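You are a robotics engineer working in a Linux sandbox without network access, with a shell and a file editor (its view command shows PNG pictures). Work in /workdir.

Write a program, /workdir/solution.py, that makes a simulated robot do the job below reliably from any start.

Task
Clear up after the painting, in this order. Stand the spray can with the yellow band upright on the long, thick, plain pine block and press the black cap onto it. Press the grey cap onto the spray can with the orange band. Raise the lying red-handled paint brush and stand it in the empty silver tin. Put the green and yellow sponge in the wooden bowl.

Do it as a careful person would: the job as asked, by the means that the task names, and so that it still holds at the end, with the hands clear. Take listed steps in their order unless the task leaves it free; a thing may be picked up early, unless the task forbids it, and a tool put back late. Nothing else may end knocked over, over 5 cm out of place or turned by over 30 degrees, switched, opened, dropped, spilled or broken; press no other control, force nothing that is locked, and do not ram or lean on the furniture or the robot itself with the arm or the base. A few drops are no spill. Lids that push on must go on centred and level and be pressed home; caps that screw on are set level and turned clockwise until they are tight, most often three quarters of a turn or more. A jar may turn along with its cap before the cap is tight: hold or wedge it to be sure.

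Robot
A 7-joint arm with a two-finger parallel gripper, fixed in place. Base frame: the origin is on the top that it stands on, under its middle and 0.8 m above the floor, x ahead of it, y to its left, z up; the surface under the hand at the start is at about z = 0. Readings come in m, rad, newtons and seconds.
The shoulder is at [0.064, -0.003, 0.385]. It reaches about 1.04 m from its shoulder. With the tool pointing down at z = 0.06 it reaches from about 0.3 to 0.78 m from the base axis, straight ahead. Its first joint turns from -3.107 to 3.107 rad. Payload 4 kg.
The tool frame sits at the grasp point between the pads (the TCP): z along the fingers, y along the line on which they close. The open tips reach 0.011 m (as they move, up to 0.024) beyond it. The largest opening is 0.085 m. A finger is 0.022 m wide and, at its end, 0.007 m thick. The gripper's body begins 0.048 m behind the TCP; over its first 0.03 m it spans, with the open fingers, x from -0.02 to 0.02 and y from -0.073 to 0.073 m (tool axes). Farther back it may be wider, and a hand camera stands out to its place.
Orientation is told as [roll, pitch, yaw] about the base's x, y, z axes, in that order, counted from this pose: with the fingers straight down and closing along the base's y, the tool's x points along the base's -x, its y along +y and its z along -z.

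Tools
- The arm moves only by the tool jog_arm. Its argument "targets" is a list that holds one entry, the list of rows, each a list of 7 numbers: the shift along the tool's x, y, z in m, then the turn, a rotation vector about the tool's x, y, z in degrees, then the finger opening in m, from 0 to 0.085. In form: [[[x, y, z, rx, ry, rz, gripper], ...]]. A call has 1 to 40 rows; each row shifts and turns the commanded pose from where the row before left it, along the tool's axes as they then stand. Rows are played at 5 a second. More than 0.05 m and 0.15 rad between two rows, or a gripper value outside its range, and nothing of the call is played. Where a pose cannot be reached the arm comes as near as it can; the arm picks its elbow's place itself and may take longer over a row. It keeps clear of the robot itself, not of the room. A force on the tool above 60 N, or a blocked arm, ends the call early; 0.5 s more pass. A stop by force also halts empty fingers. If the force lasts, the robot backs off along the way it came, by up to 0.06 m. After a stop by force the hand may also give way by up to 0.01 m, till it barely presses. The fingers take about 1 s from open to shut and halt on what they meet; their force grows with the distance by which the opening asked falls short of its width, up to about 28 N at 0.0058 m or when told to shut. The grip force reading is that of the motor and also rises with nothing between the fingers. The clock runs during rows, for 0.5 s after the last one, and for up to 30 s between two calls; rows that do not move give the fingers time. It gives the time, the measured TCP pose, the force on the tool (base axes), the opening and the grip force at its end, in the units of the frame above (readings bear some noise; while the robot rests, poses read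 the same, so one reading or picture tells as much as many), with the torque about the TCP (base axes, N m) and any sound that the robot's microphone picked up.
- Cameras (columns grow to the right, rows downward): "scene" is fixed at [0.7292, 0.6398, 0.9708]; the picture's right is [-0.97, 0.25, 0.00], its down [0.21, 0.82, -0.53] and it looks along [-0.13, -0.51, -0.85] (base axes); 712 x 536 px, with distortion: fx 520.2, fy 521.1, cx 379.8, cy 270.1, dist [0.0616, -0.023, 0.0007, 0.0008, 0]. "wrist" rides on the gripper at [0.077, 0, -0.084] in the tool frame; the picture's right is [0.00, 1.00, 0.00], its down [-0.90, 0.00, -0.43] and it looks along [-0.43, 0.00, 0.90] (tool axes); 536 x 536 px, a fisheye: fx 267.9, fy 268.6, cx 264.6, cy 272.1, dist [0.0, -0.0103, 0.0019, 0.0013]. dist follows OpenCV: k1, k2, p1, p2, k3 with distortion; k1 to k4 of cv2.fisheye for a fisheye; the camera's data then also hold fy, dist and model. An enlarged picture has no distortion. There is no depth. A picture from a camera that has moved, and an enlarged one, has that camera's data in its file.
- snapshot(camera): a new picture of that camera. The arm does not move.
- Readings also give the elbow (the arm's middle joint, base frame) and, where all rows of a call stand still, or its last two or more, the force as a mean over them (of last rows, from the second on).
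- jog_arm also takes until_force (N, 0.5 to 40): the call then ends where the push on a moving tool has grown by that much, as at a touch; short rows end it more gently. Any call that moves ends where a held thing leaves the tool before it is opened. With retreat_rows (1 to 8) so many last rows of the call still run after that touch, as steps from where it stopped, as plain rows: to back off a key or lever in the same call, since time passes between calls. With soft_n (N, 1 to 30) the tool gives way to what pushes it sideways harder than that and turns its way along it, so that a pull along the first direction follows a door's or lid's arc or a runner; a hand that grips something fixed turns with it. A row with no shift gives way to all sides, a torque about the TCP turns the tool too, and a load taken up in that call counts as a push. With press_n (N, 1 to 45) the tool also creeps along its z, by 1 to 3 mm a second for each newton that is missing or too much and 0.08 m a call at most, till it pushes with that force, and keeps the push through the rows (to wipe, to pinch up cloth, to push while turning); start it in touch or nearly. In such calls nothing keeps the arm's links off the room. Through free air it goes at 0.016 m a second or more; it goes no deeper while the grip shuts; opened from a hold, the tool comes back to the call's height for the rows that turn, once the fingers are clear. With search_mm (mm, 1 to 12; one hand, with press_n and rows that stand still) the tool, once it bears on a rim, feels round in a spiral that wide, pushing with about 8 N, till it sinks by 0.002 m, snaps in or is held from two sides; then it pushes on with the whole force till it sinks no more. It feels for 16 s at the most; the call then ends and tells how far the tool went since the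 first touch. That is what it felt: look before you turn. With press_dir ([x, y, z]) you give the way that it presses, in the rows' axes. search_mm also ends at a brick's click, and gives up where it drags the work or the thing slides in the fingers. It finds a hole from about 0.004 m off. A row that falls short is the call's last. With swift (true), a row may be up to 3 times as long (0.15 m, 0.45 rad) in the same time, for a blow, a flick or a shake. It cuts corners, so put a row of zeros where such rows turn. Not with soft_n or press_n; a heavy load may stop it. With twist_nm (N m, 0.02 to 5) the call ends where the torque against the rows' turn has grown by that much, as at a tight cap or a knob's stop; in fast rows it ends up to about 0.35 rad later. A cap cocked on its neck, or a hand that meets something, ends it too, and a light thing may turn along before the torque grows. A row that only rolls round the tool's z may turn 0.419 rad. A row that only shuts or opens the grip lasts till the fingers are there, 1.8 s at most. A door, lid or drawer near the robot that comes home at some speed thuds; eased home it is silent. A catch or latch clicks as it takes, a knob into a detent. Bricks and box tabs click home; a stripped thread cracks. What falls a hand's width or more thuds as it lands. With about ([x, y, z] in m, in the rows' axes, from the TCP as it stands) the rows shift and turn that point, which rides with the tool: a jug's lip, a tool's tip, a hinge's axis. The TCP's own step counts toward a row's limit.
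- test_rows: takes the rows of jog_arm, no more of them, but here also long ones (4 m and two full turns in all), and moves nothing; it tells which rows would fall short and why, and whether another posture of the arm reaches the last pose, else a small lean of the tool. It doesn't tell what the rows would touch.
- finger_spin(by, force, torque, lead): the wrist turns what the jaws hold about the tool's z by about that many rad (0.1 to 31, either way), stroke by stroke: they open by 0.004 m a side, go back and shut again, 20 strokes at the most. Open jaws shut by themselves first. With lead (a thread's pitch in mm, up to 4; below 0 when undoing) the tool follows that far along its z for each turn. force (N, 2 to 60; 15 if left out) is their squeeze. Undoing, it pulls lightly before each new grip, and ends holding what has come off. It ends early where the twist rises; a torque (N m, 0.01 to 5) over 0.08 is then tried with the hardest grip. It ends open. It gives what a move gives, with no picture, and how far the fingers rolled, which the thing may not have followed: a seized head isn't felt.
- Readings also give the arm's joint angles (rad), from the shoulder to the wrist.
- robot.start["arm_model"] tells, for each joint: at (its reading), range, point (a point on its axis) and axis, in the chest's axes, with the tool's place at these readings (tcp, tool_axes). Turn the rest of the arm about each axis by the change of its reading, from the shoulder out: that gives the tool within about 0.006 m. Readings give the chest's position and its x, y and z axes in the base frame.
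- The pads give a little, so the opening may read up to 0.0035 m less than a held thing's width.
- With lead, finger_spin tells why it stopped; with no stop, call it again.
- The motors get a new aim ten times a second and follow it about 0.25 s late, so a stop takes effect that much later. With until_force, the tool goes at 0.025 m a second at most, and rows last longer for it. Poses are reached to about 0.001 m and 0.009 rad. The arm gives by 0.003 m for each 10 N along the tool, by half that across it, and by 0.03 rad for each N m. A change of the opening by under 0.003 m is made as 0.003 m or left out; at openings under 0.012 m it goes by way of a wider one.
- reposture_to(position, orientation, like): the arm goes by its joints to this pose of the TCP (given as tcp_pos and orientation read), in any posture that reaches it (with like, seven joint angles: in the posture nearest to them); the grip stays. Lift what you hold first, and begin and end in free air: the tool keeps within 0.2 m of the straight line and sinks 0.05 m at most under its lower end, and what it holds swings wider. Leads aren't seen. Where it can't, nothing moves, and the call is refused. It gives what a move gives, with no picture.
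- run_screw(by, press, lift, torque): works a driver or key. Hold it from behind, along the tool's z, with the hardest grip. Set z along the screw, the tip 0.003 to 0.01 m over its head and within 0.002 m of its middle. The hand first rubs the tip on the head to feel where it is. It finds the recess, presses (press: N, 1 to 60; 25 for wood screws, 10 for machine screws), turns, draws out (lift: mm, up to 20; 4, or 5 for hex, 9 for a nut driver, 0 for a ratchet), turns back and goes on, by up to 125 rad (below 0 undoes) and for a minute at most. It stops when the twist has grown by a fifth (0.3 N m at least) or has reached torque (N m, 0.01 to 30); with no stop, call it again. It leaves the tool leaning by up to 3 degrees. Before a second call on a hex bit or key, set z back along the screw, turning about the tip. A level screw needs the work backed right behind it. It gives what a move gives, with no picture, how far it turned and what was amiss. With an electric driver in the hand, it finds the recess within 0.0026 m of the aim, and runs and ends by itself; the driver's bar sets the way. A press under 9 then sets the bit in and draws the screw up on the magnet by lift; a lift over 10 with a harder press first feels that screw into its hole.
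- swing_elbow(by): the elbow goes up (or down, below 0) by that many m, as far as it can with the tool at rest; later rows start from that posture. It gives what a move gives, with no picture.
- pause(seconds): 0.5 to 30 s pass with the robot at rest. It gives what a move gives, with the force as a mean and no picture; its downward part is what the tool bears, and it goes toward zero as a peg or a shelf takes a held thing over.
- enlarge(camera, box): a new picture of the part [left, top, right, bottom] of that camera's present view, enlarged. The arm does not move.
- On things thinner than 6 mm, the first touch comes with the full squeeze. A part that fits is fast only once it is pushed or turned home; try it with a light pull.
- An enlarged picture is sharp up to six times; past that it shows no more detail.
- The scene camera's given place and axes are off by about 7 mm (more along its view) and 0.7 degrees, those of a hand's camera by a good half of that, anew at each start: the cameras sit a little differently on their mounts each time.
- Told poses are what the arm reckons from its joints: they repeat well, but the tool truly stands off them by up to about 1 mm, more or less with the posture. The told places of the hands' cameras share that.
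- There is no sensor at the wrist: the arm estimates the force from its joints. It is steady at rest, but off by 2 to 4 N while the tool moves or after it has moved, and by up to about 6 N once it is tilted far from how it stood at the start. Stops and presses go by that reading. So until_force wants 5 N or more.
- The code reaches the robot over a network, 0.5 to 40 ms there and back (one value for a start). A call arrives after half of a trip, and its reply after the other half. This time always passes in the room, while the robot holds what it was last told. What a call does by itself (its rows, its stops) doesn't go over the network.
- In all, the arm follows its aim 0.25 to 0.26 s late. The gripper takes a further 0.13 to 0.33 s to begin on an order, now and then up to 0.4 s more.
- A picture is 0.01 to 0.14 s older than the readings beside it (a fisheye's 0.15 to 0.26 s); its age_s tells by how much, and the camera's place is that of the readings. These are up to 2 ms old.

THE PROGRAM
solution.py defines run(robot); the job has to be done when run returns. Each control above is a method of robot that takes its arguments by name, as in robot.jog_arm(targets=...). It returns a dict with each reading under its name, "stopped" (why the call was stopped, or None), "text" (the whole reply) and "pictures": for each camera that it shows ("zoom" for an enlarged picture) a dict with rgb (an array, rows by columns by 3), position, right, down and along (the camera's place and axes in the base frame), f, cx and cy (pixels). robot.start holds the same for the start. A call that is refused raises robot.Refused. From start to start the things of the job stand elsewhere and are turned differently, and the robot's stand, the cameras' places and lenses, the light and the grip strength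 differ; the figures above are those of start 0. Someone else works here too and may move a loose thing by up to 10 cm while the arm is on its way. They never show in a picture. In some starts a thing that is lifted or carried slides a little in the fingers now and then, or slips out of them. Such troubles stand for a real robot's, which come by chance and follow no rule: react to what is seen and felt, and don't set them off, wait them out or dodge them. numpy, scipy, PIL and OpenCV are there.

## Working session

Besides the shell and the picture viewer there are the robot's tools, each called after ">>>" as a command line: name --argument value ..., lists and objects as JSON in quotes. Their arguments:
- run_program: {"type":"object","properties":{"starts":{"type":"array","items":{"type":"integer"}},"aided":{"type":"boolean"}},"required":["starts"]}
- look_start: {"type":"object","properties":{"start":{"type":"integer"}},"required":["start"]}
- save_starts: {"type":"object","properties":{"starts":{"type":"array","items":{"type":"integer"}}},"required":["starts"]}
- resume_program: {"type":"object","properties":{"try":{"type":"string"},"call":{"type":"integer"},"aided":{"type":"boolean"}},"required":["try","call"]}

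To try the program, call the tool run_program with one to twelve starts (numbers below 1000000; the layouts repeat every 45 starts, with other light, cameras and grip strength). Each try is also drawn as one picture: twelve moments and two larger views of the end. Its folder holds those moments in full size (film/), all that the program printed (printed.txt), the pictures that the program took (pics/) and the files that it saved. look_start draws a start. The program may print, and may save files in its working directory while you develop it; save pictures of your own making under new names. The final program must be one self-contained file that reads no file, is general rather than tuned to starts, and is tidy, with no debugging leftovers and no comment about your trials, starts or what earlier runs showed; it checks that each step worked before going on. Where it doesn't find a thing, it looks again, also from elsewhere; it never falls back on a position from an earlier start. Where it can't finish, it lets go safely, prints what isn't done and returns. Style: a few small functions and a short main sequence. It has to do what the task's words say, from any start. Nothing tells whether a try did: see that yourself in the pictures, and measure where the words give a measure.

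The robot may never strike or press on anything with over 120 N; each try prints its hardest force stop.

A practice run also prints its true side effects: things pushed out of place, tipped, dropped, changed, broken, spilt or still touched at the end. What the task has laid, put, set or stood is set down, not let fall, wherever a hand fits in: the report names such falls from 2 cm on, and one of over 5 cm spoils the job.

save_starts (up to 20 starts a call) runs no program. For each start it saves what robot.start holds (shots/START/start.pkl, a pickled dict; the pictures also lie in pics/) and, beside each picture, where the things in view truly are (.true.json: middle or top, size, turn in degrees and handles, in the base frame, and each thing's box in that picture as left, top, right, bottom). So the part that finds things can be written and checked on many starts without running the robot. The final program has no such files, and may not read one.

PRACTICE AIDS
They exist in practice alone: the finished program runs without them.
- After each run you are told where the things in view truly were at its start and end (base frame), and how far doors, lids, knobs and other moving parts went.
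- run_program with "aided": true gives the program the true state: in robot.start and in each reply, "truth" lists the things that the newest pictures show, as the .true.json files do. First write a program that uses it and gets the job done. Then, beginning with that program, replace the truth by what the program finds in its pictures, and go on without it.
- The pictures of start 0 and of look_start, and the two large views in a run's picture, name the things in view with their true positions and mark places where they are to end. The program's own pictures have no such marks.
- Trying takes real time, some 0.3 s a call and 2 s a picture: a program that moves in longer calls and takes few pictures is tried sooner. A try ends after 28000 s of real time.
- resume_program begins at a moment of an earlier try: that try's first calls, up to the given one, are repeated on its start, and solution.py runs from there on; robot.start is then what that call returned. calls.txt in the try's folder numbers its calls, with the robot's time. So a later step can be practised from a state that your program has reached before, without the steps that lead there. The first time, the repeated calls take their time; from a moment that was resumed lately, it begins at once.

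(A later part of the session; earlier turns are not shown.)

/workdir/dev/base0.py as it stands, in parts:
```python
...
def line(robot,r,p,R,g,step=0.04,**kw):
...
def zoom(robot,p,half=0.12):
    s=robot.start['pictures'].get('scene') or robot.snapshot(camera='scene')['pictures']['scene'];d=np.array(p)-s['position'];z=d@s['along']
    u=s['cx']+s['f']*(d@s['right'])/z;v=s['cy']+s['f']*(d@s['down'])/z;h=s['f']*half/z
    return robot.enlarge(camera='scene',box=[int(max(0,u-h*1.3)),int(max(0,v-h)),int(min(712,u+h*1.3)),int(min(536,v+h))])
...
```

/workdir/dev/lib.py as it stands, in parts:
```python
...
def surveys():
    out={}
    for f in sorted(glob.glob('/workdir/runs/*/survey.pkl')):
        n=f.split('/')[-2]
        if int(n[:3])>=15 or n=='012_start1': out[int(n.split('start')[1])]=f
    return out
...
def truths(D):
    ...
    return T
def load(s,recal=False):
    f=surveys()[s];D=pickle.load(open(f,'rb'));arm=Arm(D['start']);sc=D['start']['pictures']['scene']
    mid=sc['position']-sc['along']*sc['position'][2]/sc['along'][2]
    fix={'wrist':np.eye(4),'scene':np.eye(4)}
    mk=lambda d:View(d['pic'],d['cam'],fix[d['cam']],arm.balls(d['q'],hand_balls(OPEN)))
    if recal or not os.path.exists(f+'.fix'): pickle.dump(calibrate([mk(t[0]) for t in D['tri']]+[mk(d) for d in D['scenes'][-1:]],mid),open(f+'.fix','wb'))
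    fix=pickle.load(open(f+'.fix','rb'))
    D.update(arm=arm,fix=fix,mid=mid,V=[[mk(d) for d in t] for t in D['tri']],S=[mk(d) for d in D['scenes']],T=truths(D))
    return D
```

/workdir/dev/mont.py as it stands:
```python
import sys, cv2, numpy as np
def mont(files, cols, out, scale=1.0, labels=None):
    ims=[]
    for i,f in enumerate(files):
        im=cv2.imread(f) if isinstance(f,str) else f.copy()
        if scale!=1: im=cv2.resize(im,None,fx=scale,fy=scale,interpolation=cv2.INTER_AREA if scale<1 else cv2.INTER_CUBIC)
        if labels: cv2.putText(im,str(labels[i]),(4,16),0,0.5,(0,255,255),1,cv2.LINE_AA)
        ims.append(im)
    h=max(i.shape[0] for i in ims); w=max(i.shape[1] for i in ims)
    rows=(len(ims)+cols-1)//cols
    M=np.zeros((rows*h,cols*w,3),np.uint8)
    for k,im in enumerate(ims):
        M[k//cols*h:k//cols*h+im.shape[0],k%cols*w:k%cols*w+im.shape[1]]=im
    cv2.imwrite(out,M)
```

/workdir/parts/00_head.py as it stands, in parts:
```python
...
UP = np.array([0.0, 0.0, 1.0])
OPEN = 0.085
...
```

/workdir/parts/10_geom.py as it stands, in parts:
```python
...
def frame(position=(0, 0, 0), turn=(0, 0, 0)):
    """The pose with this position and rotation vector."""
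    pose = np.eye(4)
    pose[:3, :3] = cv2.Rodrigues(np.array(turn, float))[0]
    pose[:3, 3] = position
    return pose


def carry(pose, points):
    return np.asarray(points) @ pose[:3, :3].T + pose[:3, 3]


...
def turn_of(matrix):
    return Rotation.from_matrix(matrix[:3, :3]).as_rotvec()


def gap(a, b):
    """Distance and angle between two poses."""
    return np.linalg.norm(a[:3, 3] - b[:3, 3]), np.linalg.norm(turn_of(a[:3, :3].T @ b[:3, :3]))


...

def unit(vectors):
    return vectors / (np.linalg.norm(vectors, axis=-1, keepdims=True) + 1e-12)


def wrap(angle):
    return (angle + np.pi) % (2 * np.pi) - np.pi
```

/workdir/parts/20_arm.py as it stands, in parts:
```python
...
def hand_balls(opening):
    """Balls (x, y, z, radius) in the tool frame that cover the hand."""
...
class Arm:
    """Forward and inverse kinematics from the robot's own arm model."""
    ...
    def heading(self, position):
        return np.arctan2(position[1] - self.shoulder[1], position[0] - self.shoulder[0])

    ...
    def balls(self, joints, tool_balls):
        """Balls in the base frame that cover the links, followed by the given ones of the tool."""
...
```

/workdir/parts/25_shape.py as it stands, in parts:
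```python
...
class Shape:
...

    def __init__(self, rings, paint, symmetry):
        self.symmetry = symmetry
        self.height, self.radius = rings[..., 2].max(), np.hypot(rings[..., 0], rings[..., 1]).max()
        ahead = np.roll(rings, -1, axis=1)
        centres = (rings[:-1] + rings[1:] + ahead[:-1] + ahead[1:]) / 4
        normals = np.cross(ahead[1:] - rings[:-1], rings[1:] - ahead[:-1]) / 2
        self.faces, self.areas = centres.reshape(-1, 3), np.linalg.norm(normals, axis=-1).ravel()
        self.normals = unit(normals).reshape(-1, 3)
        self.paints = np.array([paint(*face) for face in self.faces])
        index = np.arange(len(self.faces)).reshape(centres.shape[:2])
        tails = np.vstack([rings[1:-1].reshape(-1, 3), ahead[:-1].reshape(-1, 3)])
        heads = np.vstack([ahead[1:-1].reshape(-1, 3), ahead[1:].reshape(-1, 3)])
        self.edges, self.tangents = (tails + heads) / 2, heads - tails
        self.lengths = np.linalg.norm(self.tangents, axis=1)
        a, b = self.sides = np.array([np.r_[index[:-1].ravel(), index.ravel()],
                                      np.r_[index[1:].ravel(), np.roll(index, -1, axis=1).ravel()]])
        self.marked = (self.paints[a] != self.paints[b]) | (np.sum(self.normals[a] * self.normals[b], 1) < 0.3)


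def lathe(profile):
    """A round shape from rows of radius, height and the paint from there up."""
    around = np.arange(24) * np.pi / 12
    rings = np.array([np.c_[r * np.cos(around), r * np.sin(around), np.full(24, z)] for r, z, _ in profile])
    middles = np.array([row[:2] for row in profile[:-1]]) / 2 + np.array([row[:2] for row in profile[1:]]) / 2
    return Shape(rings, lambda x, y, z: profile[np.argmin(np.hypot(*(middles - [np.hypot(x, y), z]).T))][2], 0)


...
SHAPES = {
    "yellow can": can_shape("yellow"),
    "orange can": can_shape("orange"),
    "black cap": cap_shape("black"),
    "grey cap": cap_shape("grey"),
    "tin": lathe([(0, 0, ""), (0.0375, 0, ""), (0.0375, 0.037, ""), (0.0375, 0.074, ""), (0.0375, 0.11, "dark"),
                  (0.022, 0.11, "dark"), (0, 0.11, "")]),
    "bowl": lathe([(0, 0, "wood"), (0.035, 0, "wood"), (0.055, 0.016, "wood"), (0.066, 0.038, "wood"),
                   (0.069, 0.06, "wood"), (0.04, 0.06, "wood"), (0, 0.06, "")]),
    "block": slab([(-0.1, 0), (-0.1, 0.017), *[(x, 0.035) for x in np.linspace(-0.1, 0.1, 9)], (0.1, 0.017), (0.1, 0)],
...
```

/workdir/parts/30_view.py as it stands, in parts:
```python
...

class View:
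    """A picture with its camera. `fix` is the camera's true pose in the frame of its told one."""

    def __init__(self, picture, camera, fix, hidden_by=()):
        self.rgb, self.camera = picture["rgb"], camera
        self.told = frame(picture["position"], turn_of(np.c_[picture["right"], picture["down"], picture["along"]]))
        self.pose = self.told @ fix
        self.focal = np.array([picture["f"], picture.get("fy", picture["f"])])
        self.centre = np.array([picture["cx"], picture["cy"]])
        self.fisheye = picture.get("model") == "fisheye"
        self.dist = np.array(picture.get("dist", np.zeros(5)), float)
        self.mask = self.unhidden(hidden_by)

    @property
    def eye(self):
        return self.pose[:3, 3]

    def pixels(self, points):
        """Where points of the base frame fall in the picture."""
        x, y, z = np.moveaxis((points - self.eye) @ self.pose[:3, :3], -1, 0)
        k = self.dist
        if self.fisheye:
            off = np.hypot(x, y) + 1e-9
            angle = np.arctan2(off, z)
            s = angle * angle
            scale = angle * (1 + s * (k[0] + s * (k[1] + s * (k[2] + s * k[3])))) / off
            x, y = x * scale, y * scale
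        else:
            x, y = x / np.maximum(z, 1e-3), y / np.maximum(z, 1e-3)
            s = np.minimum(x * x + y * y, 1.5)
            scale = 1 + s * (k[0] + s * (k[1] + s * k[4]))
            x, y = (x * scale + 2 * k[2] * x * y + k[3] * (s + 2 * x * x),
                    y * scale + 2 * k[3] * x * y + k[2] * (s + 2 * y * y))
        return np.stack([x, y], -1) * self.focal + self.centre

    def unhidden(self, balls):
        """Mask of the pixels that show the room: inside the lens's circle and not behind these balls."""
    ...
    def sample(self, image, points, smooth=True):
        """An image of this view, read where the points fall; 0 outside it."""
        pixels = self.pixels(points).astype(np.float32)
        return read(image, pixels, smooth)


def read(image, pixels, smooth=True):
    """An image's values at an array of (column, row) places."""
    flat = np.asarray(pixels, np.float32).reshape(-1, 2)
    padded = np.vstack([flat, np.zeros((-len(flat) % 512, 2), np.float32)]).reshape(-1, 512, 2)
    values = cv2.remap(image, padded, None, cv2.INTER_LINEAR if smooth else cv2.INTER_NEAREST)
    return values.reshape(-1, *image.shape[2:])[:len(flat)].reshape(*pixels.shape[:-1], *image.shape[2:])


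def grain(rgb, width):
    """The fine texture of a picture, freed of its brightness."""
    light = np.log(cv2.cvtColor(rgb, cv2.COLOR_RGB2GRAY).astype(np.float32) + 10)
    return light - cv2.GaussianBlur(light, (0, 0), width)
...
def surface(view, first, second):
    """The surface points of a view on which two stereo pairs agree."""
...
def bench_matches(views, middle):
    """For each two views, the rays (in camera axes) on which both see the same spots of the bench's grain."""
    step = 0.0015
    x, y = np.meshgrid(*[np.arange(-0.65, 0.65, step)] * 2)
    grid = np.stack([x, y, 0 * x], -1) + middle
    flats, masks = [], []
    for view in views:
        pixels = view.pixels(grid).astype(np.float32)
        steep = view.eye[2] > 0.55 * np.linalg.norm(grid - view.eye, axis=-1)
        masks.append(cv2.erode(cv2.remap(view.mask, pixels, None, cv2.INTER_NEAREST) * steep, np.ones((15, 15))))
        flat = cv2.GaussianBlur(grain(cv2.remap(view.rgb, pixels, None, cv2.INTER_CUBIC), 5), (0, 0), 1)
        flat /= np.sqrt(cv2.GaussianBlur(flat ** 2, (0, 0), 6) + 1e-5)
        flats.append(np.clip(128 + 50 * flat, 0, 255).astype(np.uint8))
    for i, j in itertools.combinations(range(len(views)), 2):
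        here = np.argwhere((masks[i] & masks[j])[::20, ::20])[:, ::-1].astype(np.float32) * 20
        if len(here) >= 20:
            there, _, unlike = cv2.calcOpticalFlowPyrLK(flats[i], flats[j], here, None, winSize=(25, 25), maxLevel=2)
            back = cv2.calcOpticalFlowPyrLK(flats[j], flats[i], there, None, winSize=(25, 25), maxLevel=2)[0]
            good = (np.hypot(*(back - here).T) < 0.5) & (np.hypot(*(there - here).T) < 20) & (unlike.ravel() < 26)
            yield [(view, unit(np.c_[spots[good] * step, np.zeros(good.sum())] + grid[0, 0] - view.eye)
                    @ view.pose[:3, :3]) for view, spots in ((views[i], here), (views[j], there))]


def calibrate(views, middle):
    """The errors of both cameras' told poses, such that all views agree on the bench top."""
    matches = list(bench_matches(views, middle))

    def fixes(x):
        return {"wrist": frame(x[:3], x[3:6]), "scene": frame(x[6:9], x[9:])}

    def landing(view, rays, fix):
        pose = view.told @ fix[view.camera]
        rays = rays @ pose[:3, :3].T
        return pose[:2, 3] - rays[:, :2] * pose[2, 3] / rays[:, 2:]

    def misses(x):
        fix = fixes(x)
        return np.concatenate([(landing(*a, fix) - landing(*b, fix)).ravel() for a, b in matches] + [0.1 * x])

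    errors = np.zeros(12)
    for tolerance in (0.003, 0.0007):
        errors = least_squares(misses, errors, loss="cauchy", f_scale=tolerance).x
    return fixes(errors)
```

```bash
cd /workdir && python3 - <<'E'
import re
s=open('parts/30_view.py').read()
old=s[s.index('class View:'):s.index('    @property\n    def eye')]
new='''@dataclass
class Camera:
    """What has been learnt of a camera: its true pose in the frame of its told one, and how it shows the bench."""
    fix: np.ndarray
    bench: np.ndarray


class View:
    """A picture with its camera; the balls `hidden_by` cover the parts of it that don't count."""

    def __init__(self, picture, camera, hidden_by):
        self.rgb, self.camera, self.fields = picture["rgb"], camera, {}
        self.told = frame(picture["position"], turn_of(np.c_[picture["right"], picture["down"], picture["along"]]))
        self.focal = np.array([picture["f"], picture.get("fy", picture["f"])])
        self.centre = np.array([picture["cx"], picture["cy"]])
        self.fisheye = picture.get("model") == "fisheye"
        self.dist = np.array(picture.get("dist", np.zeros(5)), float)
        self.mask = self.unhidden(hidden_by)
        light = np.log(self.rgb.astype(np.float32) + 12)
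        self.tones = np.dstack([light.mean(2), light[..., 0] - light[..., 1], light[..., 1] - light[..., 2]])

    @property
    def pose(self):
        return self.told @ self.camera.fix

'''
s=s.replace(old,new)
s=s.replace('''        return read(image, pixels, smooth)

''','''        return read(image, pixels, smooth)

    def contours(self, blur):
        """Strength and doubled direction of the picture's edges at a blur (in pixels), and the mask."""
        blur = 0.8 * 2 ** int(np.clip(np.round(np.log2(blur / 0.8)), 0, 4))
        if blur not in self.fields:
            soft = cv2.GaussianBlur(self.tones, (0, 0), blur) * np.float32([1, 1.5, 1.5])
            dy, dx = np.gradient(soft * np.float32(2.5 * np.hypot(blur, 1)), axis=(0, 1))
            xx, yy, xy = (dx * dx).sum(2), (dy * dy).sum(2), (dx * dy).sum(2)
            nearby = cv2.dilate(xx + yy, np.ones((2 * int(blur + 1.5) + 1,) * 2)) + np.float32(0.12 ** 2)
            self.fields[blur] = np.dstack([(yy - xx) / nearby, -2 * xy / nearby, np.ones_like(xx)]) * self.mask[..., None]
        return self.fields[blur]

''')
s=s[:s.index('def calibrate')]+'''def calibrate(views, middle):
    """Correct the views' cameras so that all views agree on the bench top, and note its colour in each."""
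    matches = list(bench_matches(views, middle))
    cameras = list({id(view.camera): view.camera for view in views}.values())

    def landing(view, rays):
        pose = view.pose
        rays = rays @ pose[:3, :3].T
        return pose[:2, 3] - rays[:, :2] * pose[2, 3] / rays[:, 2:]

    def misses(errors):
        for camera, error in zip(cameras, errors.reshape(-1, 6)):
            camera.fix = frame(error[:3], error[3:])
        return np.concatenate([(landing(*a) - landing(*b)).ravel() for a, b in matches] + [0.1 * errors])

    errors = np.zeros(6 * len(cameras))
    for tolerance in (0.003, 0.0007):
        errors = least_squares(misses, errors, loss="cauchy", f_scale=tolerance).x
    misses(errors)
    spots = middle + grid_of(0.3, 0.02)
    for camera in cameras:
        camera.bench = np.median(np.vstack([view.sample(view.tones, spots)[view.sample(view.mask, spots, False) > 0]
                                            for view in views if view.camera is camera]), axis=0)
'''
s=s.replace('''    step = 0.0015
    x, y = np.meshgrid(*[np.arange(-0.65, 0.65, step)] * 2)
    grid = np.stack([x, y, 0 * x], -1) + middle
''','''    step = 0.0015
    x, y = np.meshgrid(*[np.arange(-0.65, 0.65, step)] * 2)
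    grid = np.dstack([x, y, 0 * x]) + middle
''')
s=s.replace('''        x, y, z = np.moveaxis((points - self.eye) @ self.pose[:3, :3], -1, 0)
''','''        pose = self.pose
        x, y, z = np.moveaxis((points - pose[:3, 3]) @ pose[:3, :3], -1, 0)
''')
s=s.replace('''    padded = np.vstack([flat, np.zeros((-len(flat) % 512, 2), np.float32)])''','''    padded = np.vstack([flat, np.zeros((512 - len(flat) % 512, 2), np.float32)])''')
open('parts/30_view.py','w').write(s)
s=open('parts/10_geom.py').read()
s=s.replace('''def unit(''','''def frames(shifts, turns):
    """Many poses at once."""
    poses = np.tile(np.eye(4), (len(shifts), 1, 1))
    poses[:, :3, :3], poses[:, :3, 3] = Rotation.from_rotvec(turns).as_matrix(), shifts
    return poses


def grid_of(radius, step):
    """Level points, evenly spaced, that fill a disc round the origin."""
    x, y = np.meshgrid(*[step * np.arange(-int(radius / step), int(radius / step) + 1)] * 2)
    return np.dstack([x, y, 0 * x])[np.hypot(x, y) <= radius]


def unit(''')
open('parts/10_geom.py','w').write(s)
s=open('dev/lib.py').read()
s=s[:s.index('def load(')]+'''def load(s,recal=False):
    f=surveys()[s];D=pickle.load(open(f,'rb'));arm=Arm(D['start']);sc=D['start']['pictures']['scene']
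    mid=sc['position']-sc['along']*sc['position'][2]/sc['along'][2]
    cams={k:Camera(np.eye(4),np.zeros(3)) for k in('wrist','scene')}
    mk=lambda d:View(d['pic'],cams[d['cam']],arm.balls(d['q'],hand_balls(OPEN)))
    if recal or not os.path.exists(f+'.cal'):
        calibrate([mk(t[0]) for t in D['tri']]+[mk(d) for d in D['scenes'][-1:]],mid);pickle.dump({k:(c.fix,c.bench) for k,c in cams.items()},open(f+'.cal','wb'))
    cams={k:Camera(*v) for k,v in pickle.load(open(f+'.cal','rb')).items()}
    D.update(arm=arm,cams=cams,mid=mid,V=[[mk(d) for d in t] for t in D['tri']],S=[mk(d) for d in D['scenes']],T=truths(D))
    return D
def overlay(v,shape,pose,half=None,size=300,im=None):
    eye=carry(np.linalg.inv(pose),v.eye);fr=np.sum(shape.normals*(eye-shape.faces),1)>0;a,b=fr[shape.sides];vis=(a!=b)|(shape.marked&(a|b))
    A=v.pixels(carry(pose,shape.edges-shape.tangents/2))[vis];B=v.pixels(carry(pose,shape.edges+shape.tangents/2))[vis]
    c=(A.min(0)+A.max(0))/2;half=half or np.ptp(A,axis=0).max()*.7+4;k=size/2/half
    M=np.array([[k,0,size/2-k*c[0]],[0,k,size/2-k*c[1]]]);im=cv2.warpAffine((v.rgb[:,:,::-1]*(.6+.4*v.mask[...,None])).astype(np.uint8),M,(size,size),flags=cv2.INTER_CUBIC)
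    for p,q in zip(A,B): cv2.line(im,tuple(((p*k+M[:,2])*16).astype(int)),tuple((((p+q)/2*k+M[:,2])*16).astype(int)),(255,255,0),1,16,4)
    return im
'''
open('dev/lib.py','w').write(s)
E
cat > parts/35_find.py <<'E'
# ---------------------------------------------------------------- finding things

# Brightness, redness and yellowness against the bench's (as logarithms), and how far each may be off.
PAINTS = {"white": ([0.6, -0.27, -0.43], [0.35, 0.08, 0.1]), "grey": ([0.1, -0.26, -0.44], [0.3, 0.08, 0.12]),
          "black": ([-0.95, -0.16, -0.36], [0.42, 0.14, 0.22]), "dark": ([-0.9, -0.19, -0.34], [0.38, 0.09, 0.15]),
          "yellow": ([-0.35, 0, 0.85], [0.35, 0.1, 0.35]), "orange": ([-0.15, 0.3, 0.33], [0.35, 0.14, 0.25]),
          "green": ([-0.45, -0.64, -0.16], [0.25, 0.2, 0.12]), "foam": ([-0.25, -0.03, 0.29], [0.3, 0.1, 0.18]),
          "red": ([-0.32, 0.58, -0.36], [0.35, 0.27, 0.18]), "pine": ([0.38, -0.12, -0.16], [0.2, 0.05, 0.07]),
          "wood": ([-0.22, 0.09, 0], [0.35, 0.12, 0.18])}
RANDOM = np.random.default_rng(0)


def paint_match(view, points, paints):
    """How well the view's colours at the points match the paints, and which of the points it shows."""
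    pixels = view.pixels(points)
    off = (read(view.tones, pixels) - view.camera.bench - paints[..., 0, :]) / paints[..., 1, :]
    return 1 / (1 + np.sum(off * off, -1) / 4) ** 2, read(view.mask, pixels, False)


def likeness(shape, poses, views, tolerance):
    """For each pose, how well the shape's edges and paints match the views: about 1 at best, 0 at worst."""
    sums = np.zeros((2, 2, len(poses)))
    painted = np.flatnonzero((shape.paints != "") & (shape.areas > 0))
    paints = np.array([PAINTS[name] for name in shape.paints[painted]])

    def add(kind, owners, weights, match, shown):
        weights = weights * shown / (np.bincount(owners, weights, len(poses))[owners] + 1e-12)
        sums[kind] += [np.bincount(owners, weights * match, len(poses)), np.bincount(owners, weights, len(poses))]

    def placed(points, owners, which):
        return (points @ poses[:, :3, :3].transpose(0, 2, 1) + poses[:, None, :3, 3])[owners, which]

    for view in views:
        eyes = np.einsum("bi,bij->bj", view.eye - poses[:, :3, 3], poses[:, :3, :3])
        facing = eyes @ shape.normals.T - np.sum(shape.normals * shape.faces, 1)
        a, b = (facing > 0)[:, shape.sides[0]], (facing > 0)[:, shape.sides[1]]
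        owners, which = np.nonzero(((a != b) | (shape.marked & a)) & (shape.lengths > 0))
        pixels = view.pixels(placed(shape.edges, owners, which))
        dx, dy = (view.pixels(placed(shape.edges + shape.tangents / 20, owners, which)) - pixels).T
        field = read(view.contours(tolerance * view.focal[0] / np.median(np.linalg.norm(eyes, axis=1))), pixels)
        length = np.hypot(dx, dy) + 1e-9
        add(0, owners, length, (field[:, 0] * (dx * dx - dy * dy) + field[:, 1] * 2 * dx * dy) / length ** 2, field[:, 2])
        owners, which = np.nonzero(facing[:, painted] > 0)
        add(1, owners, (facing * shape.areas)[owners, painted[which]],
            *paint_match(view, placed(shape.faces[painted], owners, which), paints[which]))
    return np.array([0.9, 0.5]) @ (sums[:, 0] / (sums[:, 1] + 0.15))


def refine(shape, pose, views, spread):
    """The best pose near a given one, and its likeness; `spread` tells the play along and about its axes."""
    spread = np.array(spread, float)
    while True:
        steps = RANDOM.normal(size=(90, 6)) * spread
        steps[0] = 0
        tolerance = max(spread[:3].max(), spread[3:].max() * shape.radius * 0.7)
        scores = likeness(shape, pose @ frames(steps[:, :3], steps[:, 3:]), views, 0.7 * tolerance)
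        step = np.average(steps[np.argsort(-scores)[:8]], axis=0, weights=np.arange(8, 0, -1))
        pose = pose @ frame(step[:3], step[3:])
        spread *= 0.7
        if tolerance < 0.0005:
            return pose, likeness(shape, pose[None], views, 0.0015)[0]


def search(shape, views, spots, count=4):
    """The likeliest few poses of a shape that stands on one of the spots, with their likeness, best first."""
    yaws = [0.0]
    if shape.symmetry:
        top = np.argmin(np.linalg.norm(shape.faces - shape.height * UP, axis=1))
        match, shown = np.stack([paint_match(view, spots + shape.height * UP, np.array(PAINTS[shape.paints[top]]))
                                 for view in views], 1)
        spots = spots[np.argsort(-(match * shown).sum(0) / (shown.sum(0) + 0.5))[:300]]
        yaws = np.arange(0, 2 * np.pi / shape.symmetry, np.pi / 16)
    poses = frames(np.repeat(spots, len(yaws), 0), np.outer(np.tile(yaws, len(spots)), UP))
    scores = np.concatenate([likeness(shape, part, views, 0.006) for part in np.array_split(poses, len(poses) // 400 + 1)])
    found = []
    for _ in range(count):
        best = poses[np.argmax(scores)]
        scores[np.linalg.norm(poses[:, :3, 3] - best[:3, 3], axis=1) < 0.025] = -1
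        found.append(refine(shape, best, views, [0.005, 0.005, 0, 0, 0, 0.07 * bool(shape.symmetry)]))
    return sorted(found, key=lambda item: -item[1])
E
cat > dev/ov0.py <<'E'
from lib import *
D=load(int(sys.argv[1]));I=[];L=[]
V=[t[0] for t in D['V']]+D['S'][-1:]
for n,p in D['T'].items():
    S=SHAPES[n];P=frame([*p[:2],0],p[2]*UP);t=time.time();Q,sc=refine(S,P,V,[.003,.003,0,0,0,.04*bool(S.symmetry)])
    print(f'{n:11}',((Q-P)[:2,3]*1e3).round(1),round(np.degrees(gap(P,Q)[1]),1),round(sc,2),round(time.time()-t,2),np.array([likeness(S,Q[None],[v],.0015)[0] for v in V]).round(2))
    vs=sorted([v for v in V[:-1] if v.sample(v.mask,carry(P,S.faces),False).mean()>.9],key=lambda v:np.linalg.norm(v.eye-P[:3,3]))[:1]+V[-1:]
    for v in vs: I.append(overlay(v,S,Q));L.append(n)
mont(I,6,'view/a.png',1,L)
E
python3 dev/ov0.py 10
```

```text
yellow can  [0.9 3.3] 0.0 0.62 0.43 [0.05 0.58 0.6  0.62 0.57 0.58 0.42 0.23 0.5  0.47 0.55]
block       [-0.1  1.8] 0.2 0.91 0.09 [0.   0.16 0.96 0.5  0.   0.   0.   0.   0.82 0.82 0.84]
orange can  [1.1 0.3] 0.0 0.6 0.22 [0.57 0.   0.64 0.57 0.   0.   0.   0.   0.03 0.   0.55]
brush       [-1.   2.6] 0.1 0.84 0.18 [ 0.3   0.72  0.84  0.75  0.31  0.77  0.27 -0.01  0.77  0.75  0.75]
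tin         [-0.5  0. ] 0.0 0.72 0.11 [0.65 0.   0.63 0.62 0.71 0.31 0.   0.   0.64 0.64 0.67]
sponge      [-0.5  1.1] 0.1 0.94 0.11 [0.   0.93 0.88 0.87 0.85 0.89 0.69 0.3  0.71 0.85 0.77]
bowl        [-0.9 -0.3] 0.0 0.62 0.13 [0.32 0.   0.62 0.45 0.   0.   0.   0.   0.   0.51 0.59]
black cap   [0.7 0.7] 0.0 0.68 0.16 [0.09 0.   0.57 0.64 0.   0.   0.   0.   0.57 0.59 0.65]
grey cap    [0.6 2. ] 0.0 1.01 0.16 [0.89 0.   0.91 1.   0.   0.   0.   0.   0.   0.   0.84]
```

View /workdir/view/a.png

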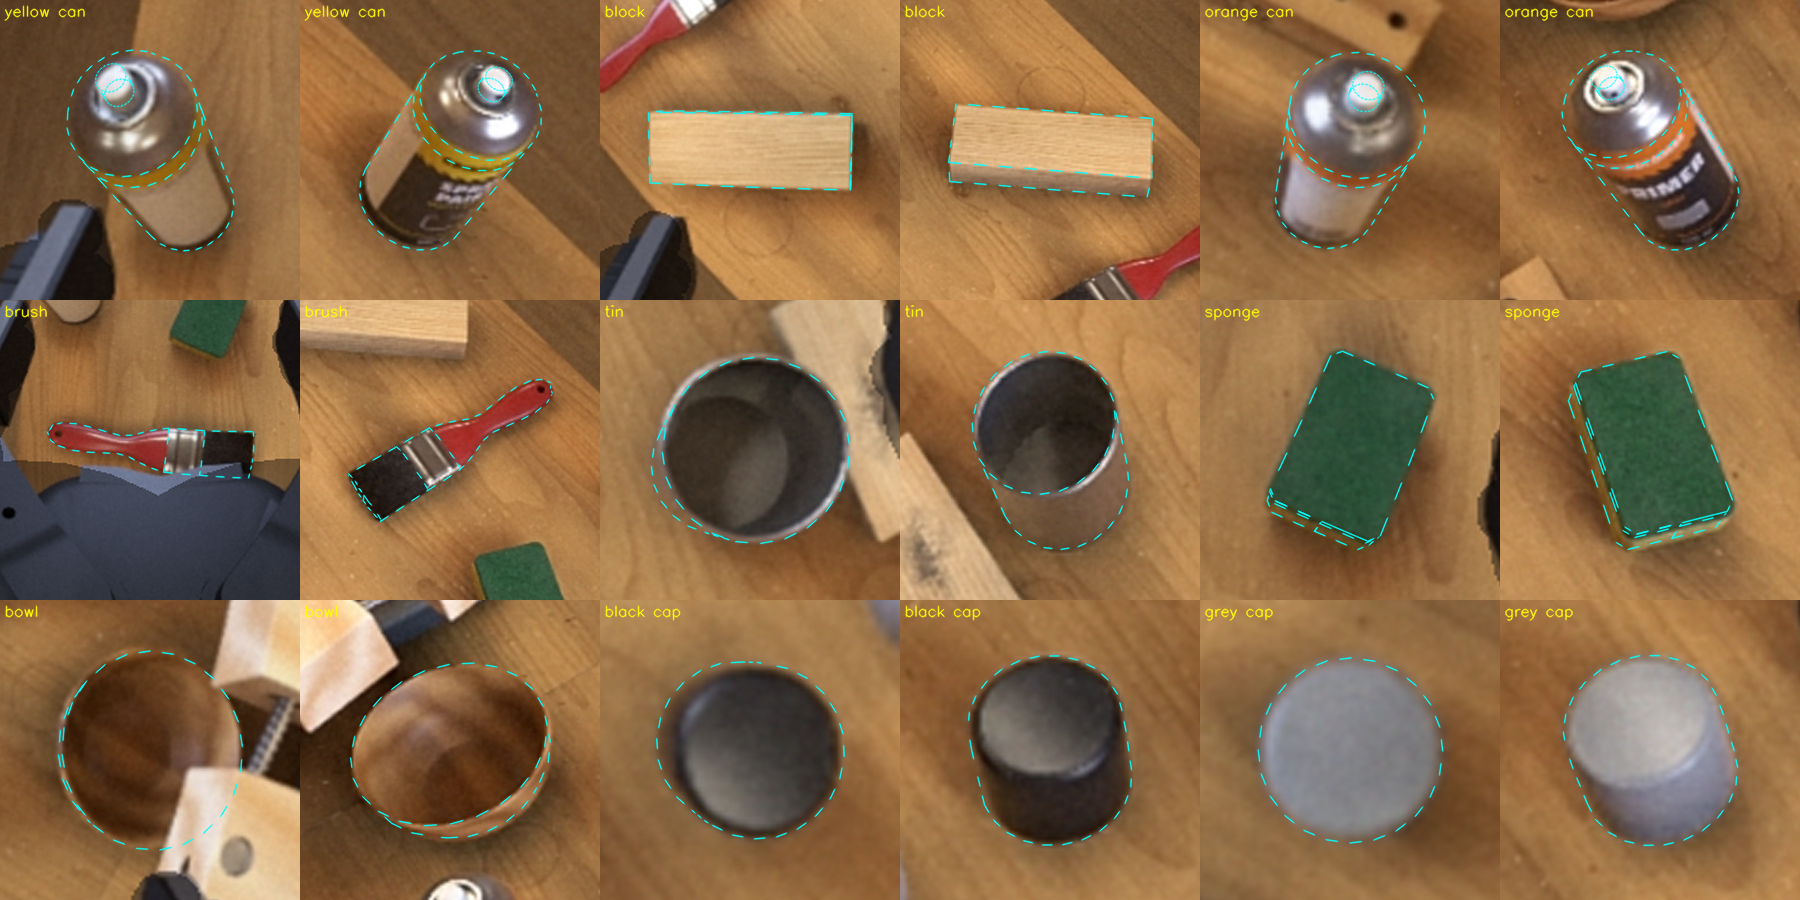

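```bash
cd /workdir && cat > dev/det0.py <<'E'
from lib import *
from multiprocessing import Pool
cv2.setNumThreads(1)
def one(s):
    D=load(s);V=[t[0] for t in D['V']]+D['S'][-1:];a=D['arm'];g=grid_of(1.15,.01);az=a.heading(D['mid'])
    g=g[(np.hypot(*g[:,:2].T)>.17)&(np.abs(wrap(np.arctan2(g[:,1],g[:,0])-az))<1.5)]+[*a.shoulder[:2],0]
    out=[];t=time.time()
    for n,S in SHAPES.items():
        F=search(S,V,g);p=D['T'][n];e=[np.hypot(*(f[0][:2,3]-p[:2])) for f in F]
        good=[f for f,x in zip(F,e) if x<.012];bad=[f[1] for f,x in zip(F,e) if x>=.012]
        out.append((n,good[0][1] if good else 0,max(bad+[0]),(good[0][0][:2,3]-p[:2])*1e3 if good else np.zeros(2)+99))
    return s,out,time.time()-t
if __name__=='__main__':
    print(*SHAPES,sep=' | ')
    for s,out,t in Pool(2).imap(one,[int(x) for x in sys.argv[1:]] or list(surveys())):
        print(f'{s:2} {t:3.0f}s',' | '.join(f'{g:.2f}/{b:.2f} {e[0]:4.1f},{e[1]:4.1f}' for n,g,b,e in out),flush=True)
E
OMP_NUM_THREADS=1 python3 dev/det0.py
```

```text
yellow can | orange can | black cap | grey cap | tin | bowl | block | sponge | brush
 1  35s 0.59/0.48  1.3, 2.2 | 0.61/0.42  1.0, 0.4 | 0.79/0.64  0.6, 0.1 | 0.83/0.57  0.2, 0.7 | 0.73/0.34 -0.0, 1.2 | 0.66/0.47  0.7,-1.3 | 0.94/0.71  0.3, 1.2 | 0.97/0.56  0.2, 1.5 | 0.88/0.40  0.2, 2.0
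 2  38s 0.56/0.51  1.5, 3.0 | 0.66/0.43  1.0,-1.3 | 0.81/0.73  1.1,-0.5 | 0.99/0.56  0.6, 0.4 | 0.68/0.33  1.2, 0.6 | 0.65/0.45  0.6,-2.8 | 0.98/0.72  1.0, 0.1 | 0.96/0.00  0.7, 0.4 | 0.87/0.30  1.7,-1.1
 0  34s 0.58/0.48  2.1, 1.4 | 0.58/0.42  1.2,-1.6 | 0.78/0.66  1.9,-0.5 | 0.77/0.54  2.0, 0.6 | 0.67/0.39  2.2, 0.3 | 0.67/0.45  0.3,-1.9 | 0.84/0.65  1.5,-0.2 | 0.95/0.60  0.6, 0.6 | 0.82/0.38  0.5, 1.1
10  41s 0.63/0.41  0.9, 3.3 | 0.60/0.42  1.1, 0.3 | 0.68/0.74  0.7, 0.8 | 1.00/0.52  0.7, 2.0 | 0.72/0.38 -0.7, 0.4 | 0.61/0.47 -0.4,-0.4 | 0.91/0.66 -0.0, 1.8 | 0.94/0.56 -0.6, 1.2 | 0.84/0.44 -1.0, 2.5
13  33s 0.54/0.43 -0.2,-0.4 | 0.52/0.45 -0.2,-1.9 | 0.82/0.70 -0.1,-0.7 | 0.86/0.53 -0.5, 0.1 | 0.63/0.43 -2.2, 0.1 | 0.67/0.47 -1.4,-2.3 | 0.89/0.68  0.6,-0.0 | 0.96/0.57 -0.6,-0.7 | 0.83/0.33 -1.7, 0.2
18  42s 0.55/0.50  2.4, 2.0 | 0.65/0.41  1.4,-1.3 | 0.72/0.78  0.9,-1.5 | 1.06/0.50  0.3,-0.7 | 0.72/0.36 -0.9,-2.9 | 0.76/0.52 -0.6,-3.9 | 0.94/0.70  0.4,-0.6 | 0.89/0.50  0.6,-1.3 | 0.80/0.33  1.2,-0.2
22  40s 0.57/0.44 -1.9,-0.7 | 0.58/0.41 -1.5, 0.9 | 0.76/0.69 -2.6, 0.8 | 0.96/0.54 -1.8, 1.1 | 0.72/0.36 -2.8,-0.6 | 0.62/0.48 -4.3, 1.3 | 0.86/0.69 -2.2, 0.0 | 0.91/0.56 -3.6, 0.6 | 0.81/0.54 -2.6, 1.8
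41  27s 0.65/0.53 -0.5, 1.7 | 0.66/0.47 -0.4,-0.4 | 0.75/0.75 -2.1, 0.9 | 0.98/0.56 -1.7, 1.3 | 0.70/0.36 -1.9, 2.9 | 0.67/0.56 -1.2,-0.9 | 0.90/0.71 -1.9, 2.3 | 0.99/0.59 -3.7, 0.5 | 0.93/0.33 -1.0, 1.0
44  40s 0.58/0.46  3.0, 1.8 | 0.58/0.44  1.8,-1.3 | 0.81/0.77  0.9,-0.4 | 1.06/0.57  0.8, 0.3 | 0.74/0.39  2.2,-1.8 | 0.70/0.54  0.5,-2.7 | 0.77/0.60  0.8, 1.0 | 0.84/0.46  0.4,-0.7 | 0.85/0.54  1.8, 1.3
```

```bash
cd /workdir && cat > dev/det1.py <<'E'
from lib import *
I=[];L=[]
for s,n in [(18,'black cap'),(44,'black cap'),(41,'black cap'),(2,'yellow can'),(41,'bowl'),(2,'block'),(13,'tin'),(41,'grey cap'),(22,'brush')]:
    D=load(s);V=[t[0] for t in D['V']]+D['S'][-1:];a=D['arm'];g=grid_of(1.15,.01);az=a.heading(D['mid'])
    g=g[(np.hypot(*g[:,:2].T)>.17)&(np.abs(wrap(np.arctan2(g[:,1],g[:,0])-az))<1.5)]+[*a.shoulder[:2],0]
    S=SHAPES[n];F=search(S,V,g);p=D['T'][n]
    for P,sc in [f for f in F if np.hypot(*(f[0][:2,3]-p[:2]))>.012][:2]:
        ss=[likeness(S,P[None],[v],.0015)[0] for v in V];I.append(overlay(V[np.argmax(ss)],S,P,size=260));L.append(f'{s} {n} {sc:.2f}');print(L[-1],P[:2,3],np.round(ss,2))
mont(I,6,'view/a.png',1,L)
E
python3 dev/det1.py
```

```text
18 black cap 0.78 [ 0.368 -0.029] [0.   0.   0.72 0.68 0.   0.   0.   0.   0.   0.71 0.7 ]
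18 black cap 0.53 [ 0.872 -0.121] [0.47 0.38 0.49 0.53 0.48 0.3  0.   0.   0.43 0.5  0.37]
44 black cap 0.77 [ 0.369 -0.028] [0.55 0.   0.71 0.63 0.   0.   0.   0.   0.   0.7  0.73]
44 black cap 0.52 [ 0.872 -0.12 ] [0.46 0.49 0.51 0.53 0.46 0.32 0.   0.   0.37 0.47 0.4 ]
41 black cap 0.75 [ 0.366 -0.027] [0.   0.62 0.   0.   0.41 0.72 0.7 ]
41 black cap 0.53 [ 0.868 -0.116] [0.   0.49 0.49 0.   0.45 0.51 0.43]
2 yellow can 0.51 [0.51  0.007] [0.42 0.   0.69 0.26 0.   0.   0.   0.4  0.42 0.39]
2 yellow can 0.25 [ 0.381 -0.987] [0.23 0.   0.   0.16 0.   0.   0.   0.   0.   0.15]
41 bowl 0.56 [ 0.486 -0.226] [0.49 0.54 0.   0.   0.46 0.52 0.4 ]
41 bowl 0.44 [ 1.159 -0.043] [0.34 0.38 0.43 0.   0.   0.19 0.4 ]
2 block 0.72 [0.275 0.29 ] [0.   0.   0.63 0.   0.   0.   0.   0.7  0.65 0.6 ]
2 block 0.72 [0.324 0.276] [ 0.    0.    0.64 -0.01  0.    0.    0.    0.7   0.63  0.72]
13 tin 0.43 [0.07  0.186] [0.   0.   0.18 0.   0.   0.   0.34 0.08 0.41]
13 tin 0.41 [0.052 0.168] [0.   0.   0.   0.   0.   0.   0.39 0.   0.37]
41 grey cap 0.56 [0.295 0.058] [0.   0.45 0.   0.   0.48 0.62 0.47]
41 grey cap 0.38 [ 0.868 -0.116] [0.   0.37 0.32 0.   0.36 0.38 0.28]
22 brush 0.50 [ 0.706 -0.258] [0.   0.45 0.35 0.27 0.38 0.45 0.5  0.52 0.53 0.49]
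22 brush 0.50 [ 0.693 -0.287] [0.   0.45 0.36 0.32 0.38 0.48 0.42 0.5  0.55 0.45]
```

View /workdir/view/a.png

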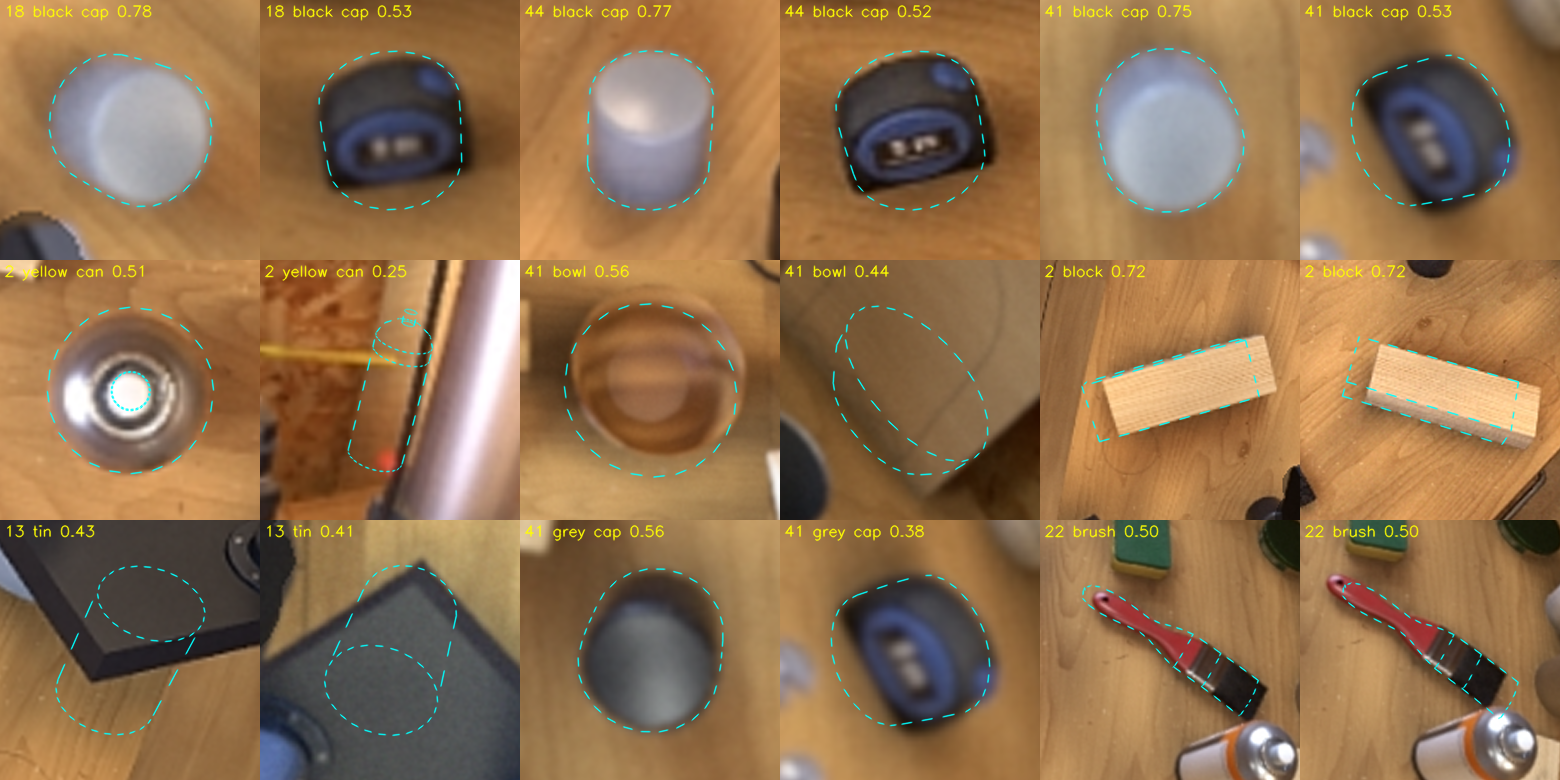

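```bash
cd /workdir && python3 - <<'E'
s=open('parts/30_view.py').read()
s=s.replace('''            soft = cv2.GaussianBlur(self.tones, (0, 0), blur) * np.float32([1, 1.5, 1.5])
            dy, dx = np.gradient(soft * np.float32(2.5 * np.hypot(blur, 1)), axis=(0, 1))
''','''            soft = cv2.GaussianBlur(self.rgb @ OPPONENTS, (0, 0), blur)
            dy, dx = np.gradient(soft * np.float32(2.5 * np.hypot(blur, 1) / np.exp(self.camera.bench[0])), axis=(0, 1))
''').replace('0.12 ** 2','0.1 ** 2')
s=s.replace('''        light = np.log(self.rgb.astype(np.float32) + 12)
        self.tones = np.dstack([light.mean(2), light[..., 0] - light[..., 1], light[..., 1] - light[..., 2]])
''','''        self.tones = np.log(self.rgb.astype(np.float32) + 12) @ OPPONENTS
''')
s=s.replace('''@dataclass
class Camera''','''OPPONENTS = np.float32([[1 / 3, 1, 0], [1 / 3, -1, 1], [1 / 3, 0, -1]])


@dataclass
class Camera''')
open('parts/30_view.py','w').write(s)
s=open('parts/35_find.py').read()
s=s.replace('''    return np.array([0.9, 0.5]) @ (sums[:, 0] / (sums[:, 1] + 0.15))
''','''    edges, colours = sums[:, 0] / (sums[:, 1] + 0.15)
    return np.sqrt(np.maximum(edges + 0.05, 0) * (colours + 0.1))
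''').replace('"black": ([-0.95, -0.16, -0.36], [0.42, 0.14, 0.22])','"black": ([-0.85, -0.16, -0.36], [0.45, 0.13, 0.2])')
open('parts/35_find.py','w').write(s)
E
sed -i 's/if x>=.012\]/if x>=.05]/' dev/det0.py; OMP_NUM_THREADS=1 python3 dev/det0.py
```

```text
yellow can | orange can | black cap | grey cap | tin | bowl | block | sponge | brush
 1  33s 0.51/0.41  1.3, 2.0 | 0.52/0.36  1.0, 0.4 | 0.69/0.49  0.5, 0.1 | 0.60/0.40  0.5, 0.9 | 0.61/0.30 -0.5, 1.1 | 0.55/0.36  1.5,-0.9 | 0.76/0.52  0.2, 1.2 | 0.72/0.00  0.2, 1.4 | 0.68/0.28  0.2, 2.1
 2  36s 0.50/0.45  1.5, 2.8 | 0.57/0.37  1.0,-1.1 | 0.71/0.46  0.9,-0.4 | 0.72/0.37  0.7, 0.3 | 0.55/0.28  0.3, 0.2 | 0.55/0.37  0.7,-2.9 | 0.79/0.56  0.9, 0.1 | 0.70/0.00  0.8, 0.1 | 0.68/0.31  1.6,-1.0
 0  35s 0.50/0.43  1.9, 1.5 | 0.51/0.37  1.1,-1.6 | 0.69/0.47  1.8,-0.5 | 0.56/0.37  2.0, 0.9 | 0.54/0.27  2.3, 0.4 | 0.55/0.36  0.2,-1.6 | 0.69/0.46  1.6, 0.1 | 0.71/0.00  0.5, 0.7 | 0.65/0.30  0.6, 0.9
10  42s 0.55/0.36  0.7, 2.9 | 0.52/0.36  1.0, 0.8 | 0.64/0.44  0.5, 0.8 | 0.74/0.42  0.6, 2.0 | 0.61/0.35 -0.6, 0.6 | 0.52/0.36 -0.3,-0.0 | 0.75/0.50 -0.1, 2.0 | 0.70/0.00 -0.4, 1.5 | 0.66/0.30 -0.9, 2.3
13  35s 0.46/0.37 -0.6,-0.7 | 0.46/0.38 -0.0,-1.1 | 0.72/0.48 -0.3,-0.7 | 0.64/0.35  0.0, 0.4 | 0.51/0.32 -1.9, 0.2 | 0.58/0.39 -1.3,-1.9 | 0.72/0.50  0.6, 0.0 | 0.74/0.00 -0.6,-0.3 | 0.64/0.32 -1.6, 0.0
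18  44s 0.50/0.43  2.3, 1.8 | 0.55/0.37  1.3,-0.9 | 0.63/0.47  0.5,-1.5 | 0.78/0.34  0.4,-0.7 | 0.61/0.30 -0.8,-2.5 | 0.63/0.35 -0.4,-3.3 | 0.77/0.53  0.6,-0.5 | 0.67/0.00  0.9,-0.9 | 0.63/0.30  1.4,-0.2
22  38s 0.50/0.38 -2.1,-0.0 | 0.51/0.36 -1.6, 0.7 | 0.67/0.46 -2.8, 0.8 | 0.71/0.39 -1.8, 1.0 | 0.58/0.33 -2.7, 2.7 | 0.53/0.38 -4.2, 1.2 | 0.69/0.00 -2.1, 0.2 | 0.69/0.00 -3.8, 0.6 | 0.63/0.32 -2.6, 1.8
41  26s 0.57/0.45 -0.8, 1.6 | 0.55/0.41 -0.4,-0.3 | 0.67/0.45 -2.1, 0.8 | 0.71/0.41 -1.7, 1.4 | 0.58/0.31 -3.2, 3.7 | 0.56/0.38  0.1,-0.1 | 0.73/0.46 -1.8, 2.3 | 0.75/0.00 -3.6, 0.8 | 0.74/0.32 -0.9, 1.2
44  43s 0.51/0.41  2.6, 1.9 | 0.51/0.37  1.8,-1.1 | 0.70/0.46  0.8,-0.3 | 0.78/0.38  0.7, 0.6 | 0.60/0.34  0.5, 0.5 | 0.59/0.40  0.5,-2.4 | 0.62/0.47  0.8, 1.0 | 0.63/0.00  0.3,-0.9 | 0.68/0.30  1.9, 1.3
```

```bash
cd /workdir && python3 - <<'E'
s=open('parts/25_shape.py').read()
s=s.replace('''    def __init__(self, rings, paint, symmetry):
        self.symmetry = symmetry
''','''    def __init__(self, rings, paint, symmetry, hollow=False):
        self.symmetry = symmetry
        self.skin = thinned(ndimage.zoom(np.hstack([rings, rings[:, :1]])[:-2 if hollow else None], (8, 5, 1), order=1), 0.006)
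''')
s=s.replace('def lathe(profile):','def lathe(profile, hollow=False):').replace('.T))][2], 0)','.T))][2], 0, hollow)')
s=s.replace('''(0.022, 0.11, "dark"), (0, 0.11, "")]),''','''(0.022, 0.11, "dark"), (0, 0.11, "")], hollow=True),''').replace('''(0, 0.06, "")]),''','''(0, 0.06, "")], hollow=True),''')
open('parts/25_shape.py','w').write(s)
s=open('parts/10_geom.py').read()
s=s.replace('''def unit(''','''def thinned(points, step, least=1):
    """One point for each cube of this size that holds at least so many."""
    points = points.reshape(-1, 3)
    cubes = np.round(points / step).astype(np.int64) @ [1 << 40, 1 << 20, 1]
    _, first, counts = np.unique(cubes, return_index=True, return_counts=True)
    return points[first[counts >= least]]


def unit(''')
open('parts/10_geom.py','w').write(s)
E
cat > parts/50_room.py <<'E'
# ---------------------------------------------------------------- obstacles

def stand_points(arm):
    """The robot's own plate, column and pole."""
    def pillar(x, y, radius, top):
        turn, z = np.meshgrid(np.arange(0, 2 * np.pi, 0.3), np.arange(0.1, top, 0.015))
        return np.dstack([x + radius * np.cos(turn), y + radius * np.sin(turn), z]).reshape(-1, 3)

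    plate = np.mgrid[-0.1:0.13:0.01, -0.15:0.23:0.01, 0.07:0.11:0.03].reshape(3, -1).T
    return np.vstack([plate, pillar(*arm.shoulder[:2], 0.05, 0.42), pillar(-0.06, 0.175, 0.045, 1.2)])


def solids(points):
    """Obstacle points from stereo points. What is low stands on the bench; what hangs high goes on up and back."""
    low = points[np.abs(points[:, 2]) < 0.07]
    cells, labels, counts = np.unique(np.round(low[:, :2] / 0.008) @ [1, 1j], return_inverse=True, return_counts=True)
    tops = np.c_[cells.real * 0.008, cells.imag * 0.008, ndimage.median(low[:, 2], labels, np.arange(len(cells)))]
    found = np.vstack([tops[(counts >= 3) & (tops[:, 2] > 0.015)], thinned(points[points[:, 2] > 0.06], 0.008)])
    found = found[cKDTree(found).query(found, k=5)[0][:, -1] < 0.016]
    standing, hanging = found[found[:, 2] < 0.19], thinned(found[found[:, 2] > 0.46], 0.03)
    below = [standing * [1, 1, share] for share in (0.4, 0.6, 0.8)]
    beyond = [hanging + far * way for far in np.arange(0.03, 0.3, 0.03) for way in (UP, unit(hanging * [1, 1, 0]))]
    return np.vstack([found, thinned(np.vstack(below), 0.012), thinned(np.vstack(beyond), 0.03)])
E
cat >> dev/lib.py <<'E'
def cloud(s):
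    f=surveys()[s]+'.cloud'
    if not os.path.exists(f):
        D=load(s);P=[]
        for t in D['V']:
            p=surface(*t);P.append((p,np.linalg.norm(p-t[0].eye,axis=1)))
        pickle.dump((P,D['T']),open(f,'wb'))
    return pickle.load(open(f,'rb'))
E
python3 - <<'E'
import sys;sys.path.insert(0,'dev')
from lib import *
I=[]
for s in (2,44):
    P,T=cloud(s);P=np.vstack([p[(d<.68)|((d<.9)&(p[:,2]>.07))] for p,d in P]);t=time.time()
    n=len(P)
    for k,p in T.items():
        sk=carry(frame([*p[:2],0],p[2]*UP),SHAPES[k].skin);P=P[(cKDTree(sk[:,:2]).query(P[:,:2],distance_upper_bound=.03)[0]>.015)|(P[:,2]>SHAPES[k].height+.03)]
    Q=solids(P);print(n,len(Q),time.time()-t)
    Q=Q[(Q[:,2]<.45)]
    R=Rotation.from_euler('z',-45,degrees=True).as_matrix();U=Q@R;im=np.zeros((1000,900,3),np.uint8);S=800
    px=lambda u:(int((u[0]+.2)*S),int((1.15-u[1])*S))
    col=cv2.applyColorMap(np.clip(np.sqrt(np.clip(U[:,2],0,1)/.4)*255,0,255).astype(np.uint8),cv2.COLORMAP_TURBO)[:,0]
    for i in np.argsort(U[:,2]): cv2.circle(im,px(U[i]),3,col[i].tolist(),-1)
    for k,p in T.items():
        for u in carry(frame([*p[:2],0],p[2]*UP),SHAPES[k].skin)@R: cv2.circle(im,px(u),0,(255,255,255))
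    I.append(im)
mont(I,2,'view/a.png');print({k:len(S.skin) for k,S in SHAPES.items()})
E
```

```text
348059 35536 0.41272902488708496
323118 35658 0.36972522735595703
{'yellow can': 1362, 'orange can': 1362, 'black cap': 558, 'grey cap': 558, 'tin': 937, 'bowl': 1033, 'block': 1370, 'sponge': 558, 'brush': 612}
```

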